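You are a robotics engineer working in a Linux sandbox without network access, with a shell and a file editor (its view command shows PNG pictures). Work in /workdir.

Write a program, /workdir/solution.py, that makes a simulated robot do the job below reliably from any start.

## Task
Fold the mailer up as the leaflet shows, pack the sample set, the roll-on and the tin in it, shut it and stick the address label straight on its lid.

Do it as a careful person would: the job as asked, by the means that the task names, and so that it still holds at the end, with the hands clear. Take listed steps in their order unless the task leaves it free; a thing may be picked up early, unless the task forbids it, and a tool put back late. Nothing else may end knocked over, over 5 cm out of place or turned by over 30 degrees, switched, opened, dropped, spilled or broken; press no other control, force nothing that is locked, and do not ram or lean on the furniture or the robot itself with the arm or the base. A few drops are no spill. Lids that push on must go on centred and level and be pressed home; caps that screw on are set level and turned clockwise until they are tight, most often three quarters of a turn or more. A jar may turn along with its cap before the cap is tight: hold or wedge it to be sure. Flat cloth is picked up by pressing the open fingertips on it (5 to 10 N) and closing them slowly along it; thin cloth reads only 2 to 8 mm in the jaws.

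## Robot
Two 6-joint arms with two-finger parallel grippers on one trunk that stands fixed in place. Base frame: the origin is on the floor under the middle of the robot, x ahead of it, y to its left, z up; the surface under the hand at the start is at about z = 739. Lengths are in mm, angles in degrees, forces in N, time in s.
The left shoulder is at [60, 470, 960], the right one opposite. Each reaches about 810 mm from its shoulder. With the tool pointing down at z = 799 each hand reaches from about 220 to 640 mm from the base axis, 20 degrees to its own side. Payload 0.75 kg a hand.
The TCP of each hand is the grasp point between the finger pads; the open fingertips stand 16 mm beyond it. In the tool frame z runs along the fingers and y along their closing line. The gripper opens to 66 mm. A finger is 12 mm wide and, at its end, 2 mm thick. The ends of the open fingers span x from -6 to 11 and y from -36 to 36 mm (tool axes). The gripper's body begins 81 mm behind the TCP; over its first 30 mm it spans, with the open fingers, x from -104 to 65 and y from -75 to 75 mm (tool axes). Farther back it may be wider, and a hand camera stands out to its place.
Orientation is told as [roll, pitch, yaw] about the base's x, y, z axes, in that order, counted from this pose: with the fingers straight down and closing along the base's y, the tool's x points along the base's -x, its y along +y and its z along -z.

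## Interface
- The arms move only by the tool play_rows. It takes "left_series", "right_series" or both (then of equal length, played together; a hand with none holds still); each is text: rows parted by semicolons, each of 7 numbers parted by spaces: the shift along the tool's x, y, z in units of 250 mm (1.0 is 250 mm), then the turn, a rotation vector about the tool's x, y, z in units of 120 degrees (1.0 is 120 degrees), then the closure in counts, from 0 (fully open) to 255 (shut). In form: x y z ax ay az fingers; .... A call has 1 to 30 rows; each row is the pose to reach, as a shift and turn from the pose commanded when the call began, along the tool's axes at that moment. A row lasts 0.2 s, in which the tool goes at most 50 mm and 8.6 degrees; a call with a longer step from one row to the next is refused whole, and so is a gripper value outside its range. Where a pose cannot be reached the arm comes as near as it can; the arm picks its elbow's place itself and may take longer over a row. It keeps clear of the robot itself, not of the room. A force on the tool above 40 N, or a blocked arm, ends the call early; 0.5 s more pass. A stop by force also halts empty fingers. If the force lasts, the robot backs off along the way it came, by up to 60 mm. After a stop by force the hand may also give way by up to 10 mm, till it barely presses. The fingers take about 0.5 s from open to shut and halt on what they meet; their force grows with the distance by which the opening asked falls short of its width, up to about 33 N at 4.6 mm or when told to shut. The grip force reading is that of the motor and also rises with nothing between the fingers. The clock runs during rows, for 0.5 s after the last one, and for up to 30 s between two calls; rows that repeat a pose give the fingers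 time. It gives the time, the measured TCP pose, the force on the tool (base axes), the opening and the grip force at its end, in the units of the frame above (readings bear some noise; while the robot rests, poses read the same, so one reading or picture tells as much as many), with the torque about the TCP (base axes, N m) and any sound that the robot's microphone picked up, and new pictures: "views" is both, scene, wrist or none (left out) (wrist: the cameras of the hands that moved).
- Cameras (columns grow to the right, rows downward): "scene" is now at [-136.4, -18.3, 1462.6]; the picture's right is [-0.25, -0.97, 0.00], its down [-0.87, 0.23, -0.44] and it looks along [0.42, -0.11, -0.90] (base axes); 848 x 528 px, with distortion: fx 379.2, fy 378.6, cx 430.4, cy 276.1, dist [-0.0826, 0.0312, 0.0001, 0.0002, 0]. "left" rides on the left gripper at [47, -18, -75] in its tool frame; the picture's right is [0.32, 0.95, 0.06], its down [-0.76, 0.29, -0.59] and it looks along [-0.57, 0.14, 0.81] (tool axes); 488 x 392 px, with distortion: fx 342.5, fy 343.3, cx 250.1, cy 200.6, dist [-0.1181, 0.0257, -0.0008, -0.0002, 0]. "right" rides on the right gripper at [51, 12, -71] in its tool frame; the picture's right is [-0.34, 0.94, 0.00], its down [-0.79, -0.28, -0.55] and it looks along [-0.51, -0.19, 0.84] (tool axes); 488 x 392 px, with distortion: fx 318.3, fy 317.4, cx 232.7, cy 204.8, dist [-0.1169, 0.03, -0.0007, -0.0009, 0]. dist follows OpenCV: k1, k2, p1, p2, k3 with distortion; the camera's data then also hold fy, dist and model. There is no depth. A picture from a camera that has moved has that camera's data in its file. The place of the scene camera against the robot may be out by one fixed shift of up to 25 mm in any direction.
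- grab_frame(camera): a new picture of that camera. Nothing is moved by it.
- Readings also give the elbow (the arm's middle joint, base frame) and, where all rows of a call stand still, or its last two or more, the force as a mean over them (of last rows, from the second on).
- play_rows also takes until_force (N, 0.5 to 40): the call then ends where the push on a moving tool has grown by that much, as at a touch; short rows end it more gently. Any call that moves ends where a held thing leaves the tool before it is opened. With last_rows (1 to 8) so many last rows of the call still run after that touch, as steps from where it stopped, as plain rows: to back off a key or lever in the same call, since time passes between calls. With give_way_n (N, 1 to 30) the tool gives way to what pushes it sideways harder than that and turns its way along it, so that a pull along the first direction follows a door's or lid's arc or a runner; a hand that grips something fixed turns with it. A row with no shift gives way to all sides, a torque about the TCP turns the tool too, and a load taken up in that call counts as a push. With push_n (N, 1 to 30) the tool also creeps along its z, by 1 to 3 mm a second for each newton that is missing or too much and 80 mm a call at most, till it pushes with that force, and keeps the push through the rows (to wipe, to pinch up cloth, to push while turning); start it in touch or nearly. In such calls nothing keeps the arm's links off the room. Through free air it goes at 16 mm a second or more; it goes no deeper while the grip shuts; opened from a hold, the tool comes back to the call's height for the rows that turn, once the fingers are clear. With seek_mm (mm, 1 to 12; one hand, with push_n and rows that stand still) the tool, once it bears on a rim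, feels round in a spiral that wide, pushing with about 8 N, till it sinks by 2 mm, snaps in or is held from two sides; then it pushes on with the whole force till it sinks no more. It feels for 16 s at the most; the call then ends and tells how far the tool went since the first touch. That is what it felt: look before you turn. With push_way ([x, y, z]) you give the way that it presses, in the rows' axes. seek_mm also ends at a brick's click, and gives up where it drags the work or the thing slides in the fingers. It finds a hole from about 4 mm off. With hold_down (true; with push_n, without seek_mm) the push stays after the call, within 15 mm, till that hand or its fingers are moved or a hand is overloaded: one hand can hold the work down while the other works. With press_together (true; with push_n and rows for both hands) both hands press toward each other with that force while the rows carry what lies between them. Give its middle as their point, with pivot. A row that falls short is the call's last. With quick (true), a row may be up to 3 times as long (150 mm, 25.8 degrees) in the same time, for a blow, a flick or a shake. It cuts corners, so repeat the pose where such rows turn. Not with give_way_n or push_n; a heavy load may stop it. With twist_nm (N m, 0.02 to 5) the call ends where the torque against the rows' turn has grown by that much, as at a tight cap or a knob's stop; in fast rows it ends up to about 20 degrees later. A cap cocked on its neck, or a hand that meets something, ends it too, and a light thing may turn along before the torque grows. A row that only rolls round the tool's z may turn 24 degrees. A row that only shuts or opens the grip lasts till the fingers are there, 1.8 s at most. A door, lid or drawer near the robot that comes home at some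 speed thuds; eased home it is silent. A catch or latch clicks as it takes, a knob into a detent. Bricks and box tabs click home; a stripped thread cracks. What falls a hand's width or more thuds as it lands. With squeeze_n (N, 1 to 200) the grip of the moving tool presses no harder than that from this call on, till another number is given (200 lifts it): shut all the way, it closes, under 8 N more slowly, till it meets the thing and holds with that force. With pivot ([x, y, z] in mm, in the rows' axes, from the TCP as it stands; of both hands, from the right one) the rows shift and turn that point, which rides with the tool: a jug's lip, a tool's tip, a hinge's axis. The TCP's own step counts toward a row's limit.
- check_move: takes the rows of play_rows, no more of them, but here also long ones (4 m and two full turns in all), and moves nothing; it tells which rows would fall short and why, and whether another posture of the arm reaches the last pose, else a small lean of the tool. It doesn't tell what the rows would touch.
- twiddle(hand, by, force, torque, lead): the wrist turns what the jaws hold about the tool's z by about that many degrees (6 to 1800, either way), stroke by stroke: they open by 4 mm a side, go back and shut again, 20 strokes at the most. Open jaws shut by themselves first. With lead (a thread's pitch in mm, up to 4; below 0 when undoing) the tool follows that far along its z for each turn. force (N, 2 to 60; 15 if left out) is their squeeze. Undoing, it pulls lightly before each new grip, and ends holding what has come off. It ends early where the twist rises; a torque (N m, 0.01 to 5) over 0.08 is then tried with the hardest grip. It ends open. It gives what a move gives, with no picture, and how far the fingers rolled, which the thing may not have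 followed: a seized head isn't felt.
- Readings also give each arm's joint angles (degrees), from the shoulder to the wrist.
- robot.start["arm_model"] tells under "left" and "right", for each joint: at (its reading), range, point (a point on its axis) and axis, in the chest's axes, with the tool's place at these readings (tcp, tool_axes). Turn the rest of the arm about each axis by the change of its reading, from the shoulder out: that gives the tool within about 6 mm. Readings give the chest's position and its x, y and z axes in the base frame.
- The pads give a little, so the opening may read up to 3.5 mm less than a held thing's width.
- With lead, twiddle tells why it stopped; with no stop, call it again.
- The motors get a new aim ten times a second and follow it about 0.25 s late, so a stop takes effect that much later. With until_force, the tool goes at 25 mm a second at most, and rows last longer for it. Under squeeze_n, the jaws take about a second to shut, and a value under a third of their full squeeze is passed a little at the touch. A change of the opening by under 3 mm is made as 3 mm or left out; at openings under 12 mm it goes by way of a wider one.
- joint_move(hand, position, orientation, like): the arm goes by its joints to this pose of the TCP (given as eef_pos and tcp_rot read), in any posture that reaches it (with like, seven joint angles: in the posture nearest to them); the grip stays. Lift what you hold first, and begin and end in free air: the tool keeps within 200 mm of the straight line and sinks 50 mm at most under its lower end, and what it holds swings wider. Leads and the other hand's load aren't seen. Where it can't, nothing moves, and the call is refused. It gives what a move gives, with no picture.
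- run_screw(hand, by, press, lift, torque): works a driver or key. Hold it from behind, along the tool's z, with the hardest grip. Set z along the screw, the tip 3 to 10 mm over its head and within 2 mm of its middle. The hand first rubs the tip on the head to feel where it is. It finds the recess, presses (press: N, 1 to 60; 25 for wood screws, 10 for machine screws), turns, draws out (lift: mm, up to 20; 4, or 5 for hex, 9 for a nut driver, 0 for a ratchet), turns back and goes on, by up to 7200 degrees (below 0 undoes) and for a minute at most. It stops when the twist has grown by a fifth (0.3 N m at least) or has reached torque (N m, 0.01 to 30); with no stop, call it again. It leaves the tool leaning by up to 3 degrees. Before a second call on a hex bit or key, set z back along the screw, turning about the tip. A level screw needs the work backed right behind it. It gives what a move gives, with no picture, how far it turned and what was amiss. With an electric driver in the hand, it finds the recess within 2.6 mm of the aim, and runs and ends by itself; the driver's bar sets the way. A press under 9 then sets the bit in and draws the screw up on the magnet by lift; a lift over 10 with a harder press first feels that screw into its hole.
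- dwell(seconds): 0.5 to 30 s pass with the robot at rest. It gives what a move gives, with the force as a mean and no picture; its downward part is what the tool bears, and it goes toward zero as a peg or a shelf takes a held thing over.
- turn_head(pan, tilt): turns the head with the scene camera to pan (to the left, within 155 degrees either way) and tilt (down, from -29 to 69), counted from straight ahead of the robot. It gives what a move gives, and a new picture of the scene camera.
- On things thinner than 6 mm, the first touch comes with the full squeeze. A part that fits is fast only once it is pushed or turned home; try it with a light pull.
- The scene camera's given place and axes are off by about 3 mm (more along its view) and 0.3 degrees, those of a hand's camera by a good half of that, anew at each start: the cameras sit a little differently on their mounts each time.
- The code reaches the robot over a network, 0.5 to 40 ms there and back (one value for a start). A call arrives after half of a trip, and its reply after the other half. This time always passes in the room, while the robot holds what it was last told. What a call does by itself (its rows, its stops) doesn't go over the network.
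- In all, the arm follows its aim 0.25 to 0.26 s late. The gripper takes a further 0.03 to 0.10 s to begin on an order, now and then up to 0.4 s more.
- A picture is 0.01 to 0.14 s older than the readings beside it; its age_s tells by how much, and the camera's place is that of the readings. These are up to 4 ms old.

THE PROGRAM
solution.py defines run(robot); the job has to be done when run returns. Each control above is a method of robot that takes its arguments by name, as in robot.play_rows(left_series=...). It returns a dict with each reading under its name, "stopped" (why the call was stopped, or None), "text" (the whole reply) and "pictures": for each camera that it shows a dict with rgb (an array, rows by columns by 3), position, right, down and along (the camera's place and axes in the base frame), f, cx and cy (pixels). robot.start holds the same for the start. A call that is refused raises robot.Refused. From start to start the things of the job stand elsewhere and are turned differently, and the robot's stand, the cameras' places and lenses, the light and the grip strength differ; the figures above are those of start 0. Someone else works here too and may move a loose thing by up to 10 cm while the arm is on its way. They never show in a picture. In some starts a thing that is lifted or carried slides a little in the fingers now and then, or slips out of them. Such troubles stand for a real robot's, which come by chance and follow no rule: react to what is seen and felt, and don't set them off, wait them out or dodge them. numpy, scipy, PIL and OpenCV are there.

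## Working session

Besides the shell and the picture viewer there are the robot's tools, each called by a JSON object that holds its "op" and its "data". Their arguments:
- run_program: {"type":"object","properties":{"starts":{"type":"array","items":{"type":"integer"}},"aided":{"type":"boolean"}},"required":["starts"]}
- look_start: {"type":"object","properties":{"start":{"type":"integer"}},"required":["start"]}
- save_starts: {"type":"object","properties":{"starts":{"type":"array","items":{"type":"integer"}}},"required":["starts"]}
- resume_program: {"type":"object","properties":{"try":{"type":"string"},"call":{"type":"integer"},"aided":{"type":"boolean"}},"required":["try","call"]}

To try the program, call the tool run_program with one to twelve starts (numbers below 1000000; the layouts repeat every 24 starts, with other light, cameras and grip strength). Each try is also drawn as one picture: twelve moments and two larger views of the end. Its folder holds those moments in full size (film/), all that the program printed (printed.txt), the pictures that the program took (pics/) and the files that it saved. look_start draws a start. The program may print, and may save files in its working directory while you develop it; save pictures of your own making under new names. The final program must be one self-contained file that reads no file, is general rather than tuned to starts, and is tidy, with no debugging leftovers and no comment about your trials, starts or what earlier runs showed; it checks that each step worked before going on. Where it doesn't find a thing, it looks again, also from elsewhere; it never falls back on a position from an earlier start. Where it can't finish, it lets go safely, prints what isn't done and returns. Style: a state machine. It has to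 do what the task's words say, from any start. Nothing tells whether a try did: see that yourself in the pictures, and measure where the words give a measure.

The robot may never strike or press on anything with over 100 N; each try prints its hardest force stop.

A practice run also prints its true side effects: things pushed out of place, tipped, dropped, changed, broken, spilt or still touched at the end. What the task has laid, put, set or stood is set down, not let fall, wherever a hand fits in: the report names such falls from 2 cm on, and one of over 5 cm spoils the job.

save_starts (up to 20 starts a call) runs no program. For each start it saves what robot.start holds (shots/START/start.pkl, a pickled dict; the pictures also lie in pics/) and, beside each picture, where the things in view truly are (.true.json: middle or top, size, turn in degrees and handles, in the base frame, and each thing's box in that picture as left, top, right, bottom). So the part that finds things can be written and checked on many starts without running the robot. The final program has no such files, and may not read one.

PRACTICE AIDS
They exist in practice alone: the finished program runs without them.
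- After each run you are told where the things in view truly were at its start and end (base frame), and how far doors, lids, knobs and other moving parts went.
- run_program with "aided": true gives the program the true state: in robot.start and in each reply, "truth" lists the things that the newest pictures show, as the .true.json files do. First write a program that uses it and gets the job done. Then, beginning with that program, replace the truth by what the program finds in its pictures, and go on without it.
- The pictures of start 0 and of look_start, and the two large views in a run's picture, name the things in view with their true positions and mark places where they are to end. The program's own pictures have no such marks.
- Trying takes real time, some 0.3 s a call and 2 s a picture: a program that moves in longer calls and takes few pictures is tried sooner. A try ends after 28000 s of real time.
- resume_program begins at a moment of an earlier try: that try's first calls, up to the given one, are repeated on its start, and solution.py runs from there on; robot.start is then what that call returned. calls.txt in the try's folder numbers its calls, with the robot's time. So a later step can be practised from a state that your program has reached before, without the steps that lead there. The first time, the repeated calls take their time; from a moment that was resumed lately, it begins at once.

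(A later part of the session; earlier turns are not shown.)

View /workdir/pics/m.png

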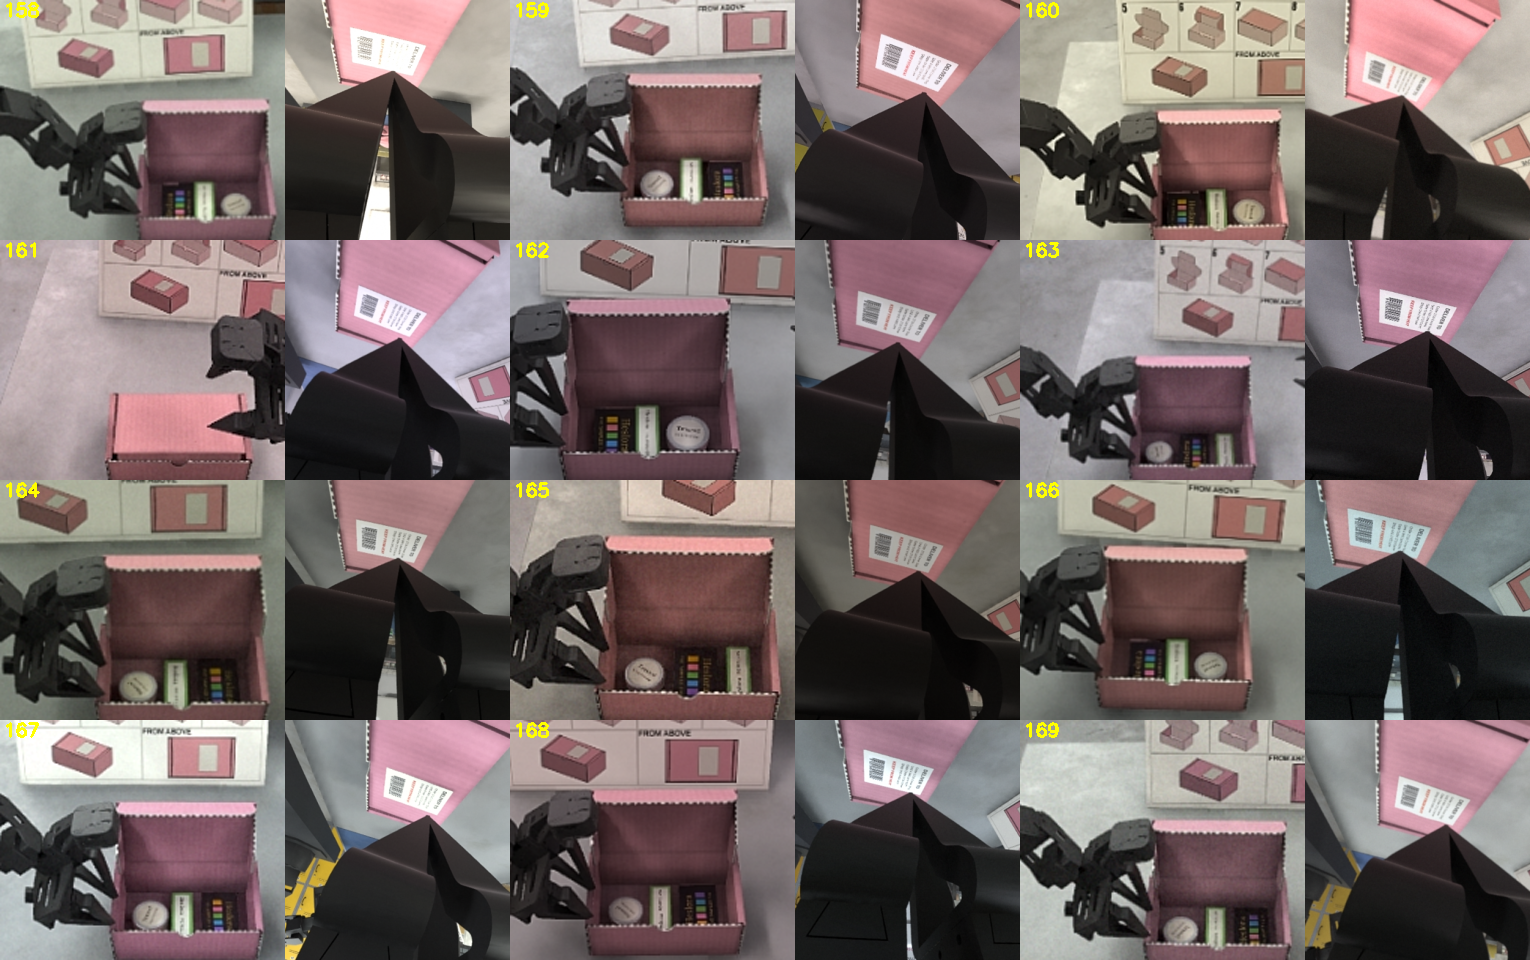

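```bash
cd /workdir && python3 - <<'E'
import glob,cv2,numpy as np
S=sorted(glob.glob('runs/097_start161/pics/*scene.png'))
ims=[cv2.resize(cv2.imread(s)[110:310,290:520],(345,300),interpolation=cv2.INTER_CUBIC) for s in S[-10:-2]]
cv2.imwrite('pics/m161.png',np.vstack([np.hstack(ims[:4]),np.hstack(ims[4:])]))
E
for d in runs/097_start*; do echo "$d: $(tr '\n' '|' < $d/printed.txt)"; done
```

```text
runs/097_start158: 
runs/097_start159: 
runs/097_start160: START_BACK_WALL: the left back ear stands at 7 degrees|FOLD_RIGHT_EARS: the right back ear stands at -0 degrees|FOLD_LID_FLAPS: the left lid wing stands at 85 degrees|
runs/097_start161: SHUT: the lid stands at 82 degrees|
runs/097_start162: PACK: the fingers do not pass the roll-on|FOLD_LID_FLAPS: the left lid wing stands at 86 degrees|
runs/097_start163: LAY_OUT: the tin is not between the fingers|
runs/097_start164: 
runs/097_start165: 
runs/097_start166: PACK: the tin is not between the fingers|
runs/097_start167: 
runs/097_start168: 
runs/097_start169: 
```

View /workdir/pics/m161.png

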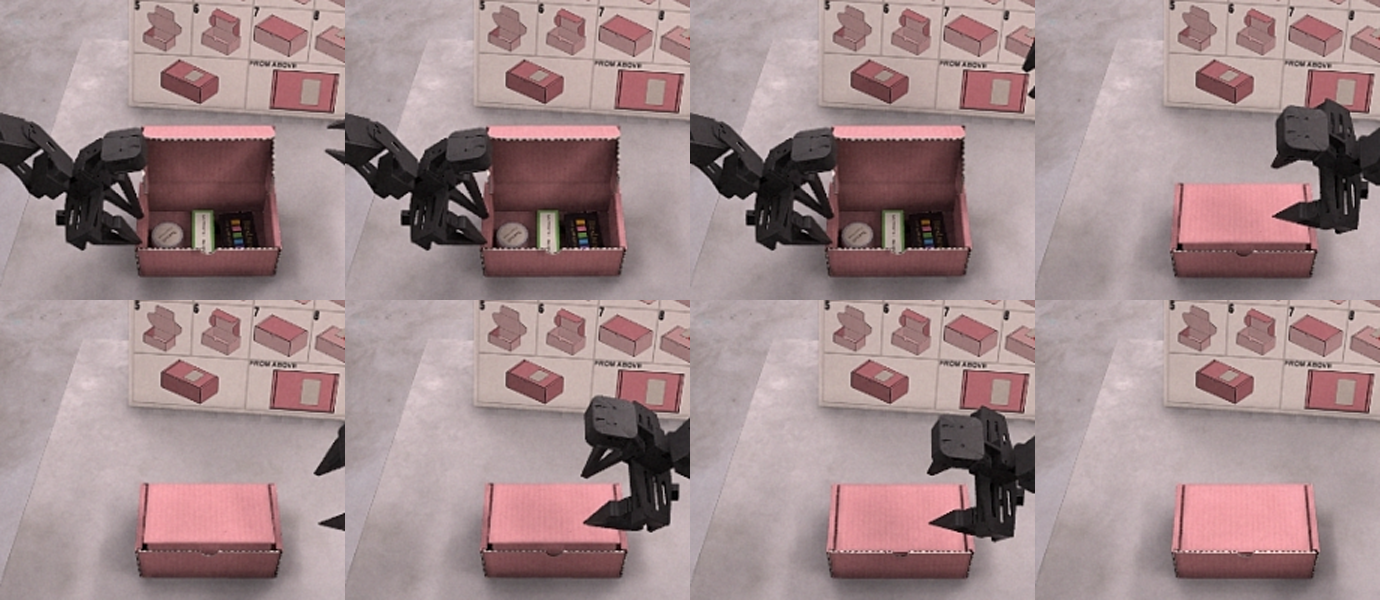

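View /workdir/runs/097_start161/film.png

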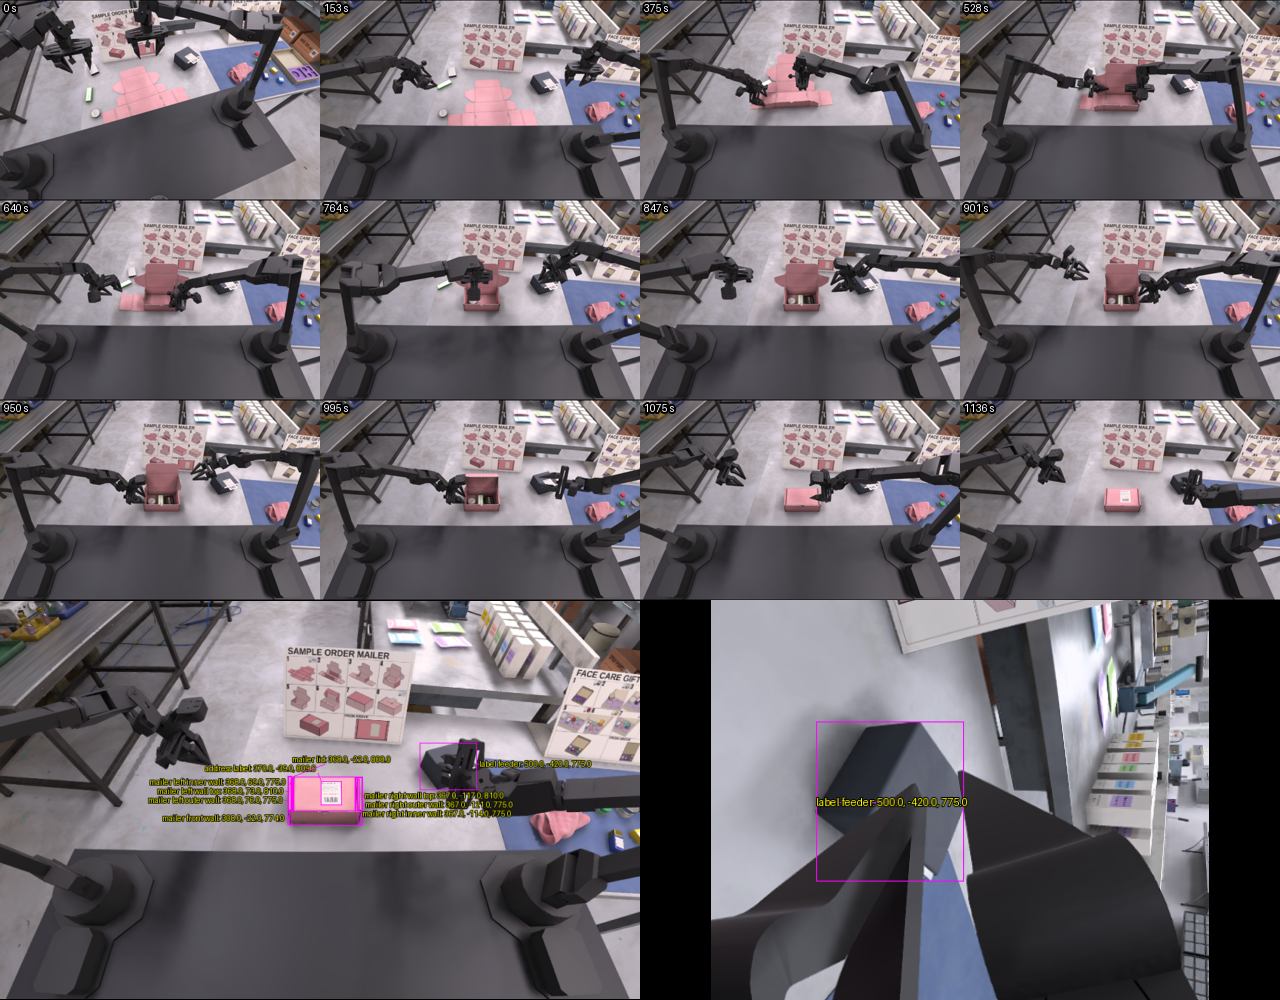

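```bash
cd /workdir && cmp solution.py dev/solution_095.py && echo same; grep -nE "^import|^from" solution.py; echo ---; grep -niE "open\(|imread|imwrite|pickle|np\.(load|save)|truth|aided|trial|debug|todo|run 0|start [0-9]|time\.sleep" solution.py; echo ---; grep -n "print(" solution.py; python3 -m pyflakes solution.py 2>&1 | head; sed -n 1,30p solution.py; tail -75 solution.py
```

```text
same
8:import itertools
9:import math
10:import re
11:from collections import Counter
12:from contextlib import suppress
13:from dataclasses import dataclass, field, replace
14:from enum import Enum, IntEnum
15:from functools import cached_property, partial
17:import cv2
18:import numpy as np
19:from scipy.ndimage import map_coordinates, maximum_filter
20:from scipy.optimize import least_squares
21:from scipy.spatial.distance import cdist
22:from scipy.spatial.transform import Rotation
---
---
2255:            print("Not done:", ", ".join(part for part, last in PARTS.items() if reached.value <= last.value))
2263:            print(f"{state.name}: {trouble}")
2274:                print(f"letting go: {trouble}")
python3.13: No module named pyflakes
"""Folds up a flat mailer, packs three goods in it, shuts it and sticks the address label on its lid.

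Lengths are in mm, angles in degrees and forces in N. Poses are 4 x 4 matrices in the table's frame, which is the base
frame raised to the table's top. The flat mailer (the blank) is the target against which cameras and arms are measured.
The state machine is the class Job at the end.
"""

import itertools
import math
import re
from collections import Counter
from contextlib import suppress
from dataclasses import dataclass, field, replace
from enum import Enum, IntEnum
from functools import cached_property, partial

import cv2
import numpy as np
from scipy.ndimage import map_coordinates, maximum_filter
from scipy.optimize import least_squares
from scipy.spatial.distance import cdist
from scipy.spatial.transform import Rotation

SIDES = {"left": 1, "right": -1}
TOOL_DOWN = np.diag([-1.0, 1.0, -1.0])
OTHER = {"left": "right", "right": "left"}
FULL_OPENING = 66.0
FINGERTIP = 16.0
ROUGH_TABLE_HEIGHT = 739.0
DECK_CORNER = (190, 600, 840)
        self.eyes.note_packed()
        if self.eyes.goods:
            self.carrying.pack(min(self.eyes.goods, key=effort))
        return State.PACK if self.eyes.goods else State.CLEAR_WALLS

    def clear_walls(self):
        name = max(self.eyes.packed, key=lambda name: overstep(self.eyes.packed[name]))
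        if overstep(self.eyes.packed[name]) < 0 or self.visits[self.state] > len(GOODS):
            return State.FOLD_LID_FLAPS
        self.carrying.draw_inward(name)
        return State.CLEAR_WALLS

    def fold_lid_flaps(self):
        self.put_in_place(14)
        for side in SIDES:
            wing = side + " lid wing"
            if self.fold(wing) < 86:
                self.folding.hold_wall_top(OTHER[side])
                if self.fold(wing) < 55:
                    self.folding.twist_wing(side, 134)
                    self.check_fold(wing, 55)
                self.folding.roll_wing(side, 157 + 3 * min(2, self.failures[self.state]))
                self.check_fold(wing, 86)
        if self.fold("tuck flap") < 32:
            self.folding.hold_wall_top("left")
            self.folding.twist_tuck(100)
            self.check_fold("tuck flap", 32)
        return State.SHUT

    def raise_lid(self):
        """Opens the lid again after one of its flaps has missed the way in."""
        if self.fold("lid") > OPEN_LID:
            self.put_in_place(25)
            self.folding.hold_wall_top("left")
            self.folding.raise_lid()
            self.check_fold("lid", -OPEN_LID, OPEN_LID)
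        return State.FOLD_LID_FLAPS

    def shut(self):
        if self.failures[self.state]:
            self.folding.view_lid()
        if self.fold("lid") < HELD_LID:
            if self.fold("lid") > OPEN_LID or self.fold("tuck flap") < 28:
                return State.RAISE_LID
            self.put_in_place(25)
            self.folding.hold_wall_top("left")
            self.folding.tuck_in()
            self.folding.release("left")
        self.folding.press_lid()
        self.check_fold("lid", SHUT_LID)
        return State.PEEL_LABEL

    def peel_label(self):
        if self.rig.arms["right"].hold != Hold.LABEL:
            self.eyes.find_label()
            self.labelling.pinch()
        self.labelling.peel()
        return State.STICK_LABEL

    def stick_label(self):
        if self.rig.arms["right"].hold != Hold.LABEL:
            return State.SMOOTH_LABEL if self.labelling.laid else State.PEEL_LABEL
        self.labelling.stick()
        return State.SMOOTH_LABEL

    def smooth_label(self):
        place = self.labelling.smooth()
        self.check_fold("lid", SHUT_LID)
        check(abs(heading(place[:3, 0])) < 6, "the label is not straight")
        return State.DONE


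def run(robot):
    rig = Rig(robot)
    Job(rig, Eyes(rig)).run()
```

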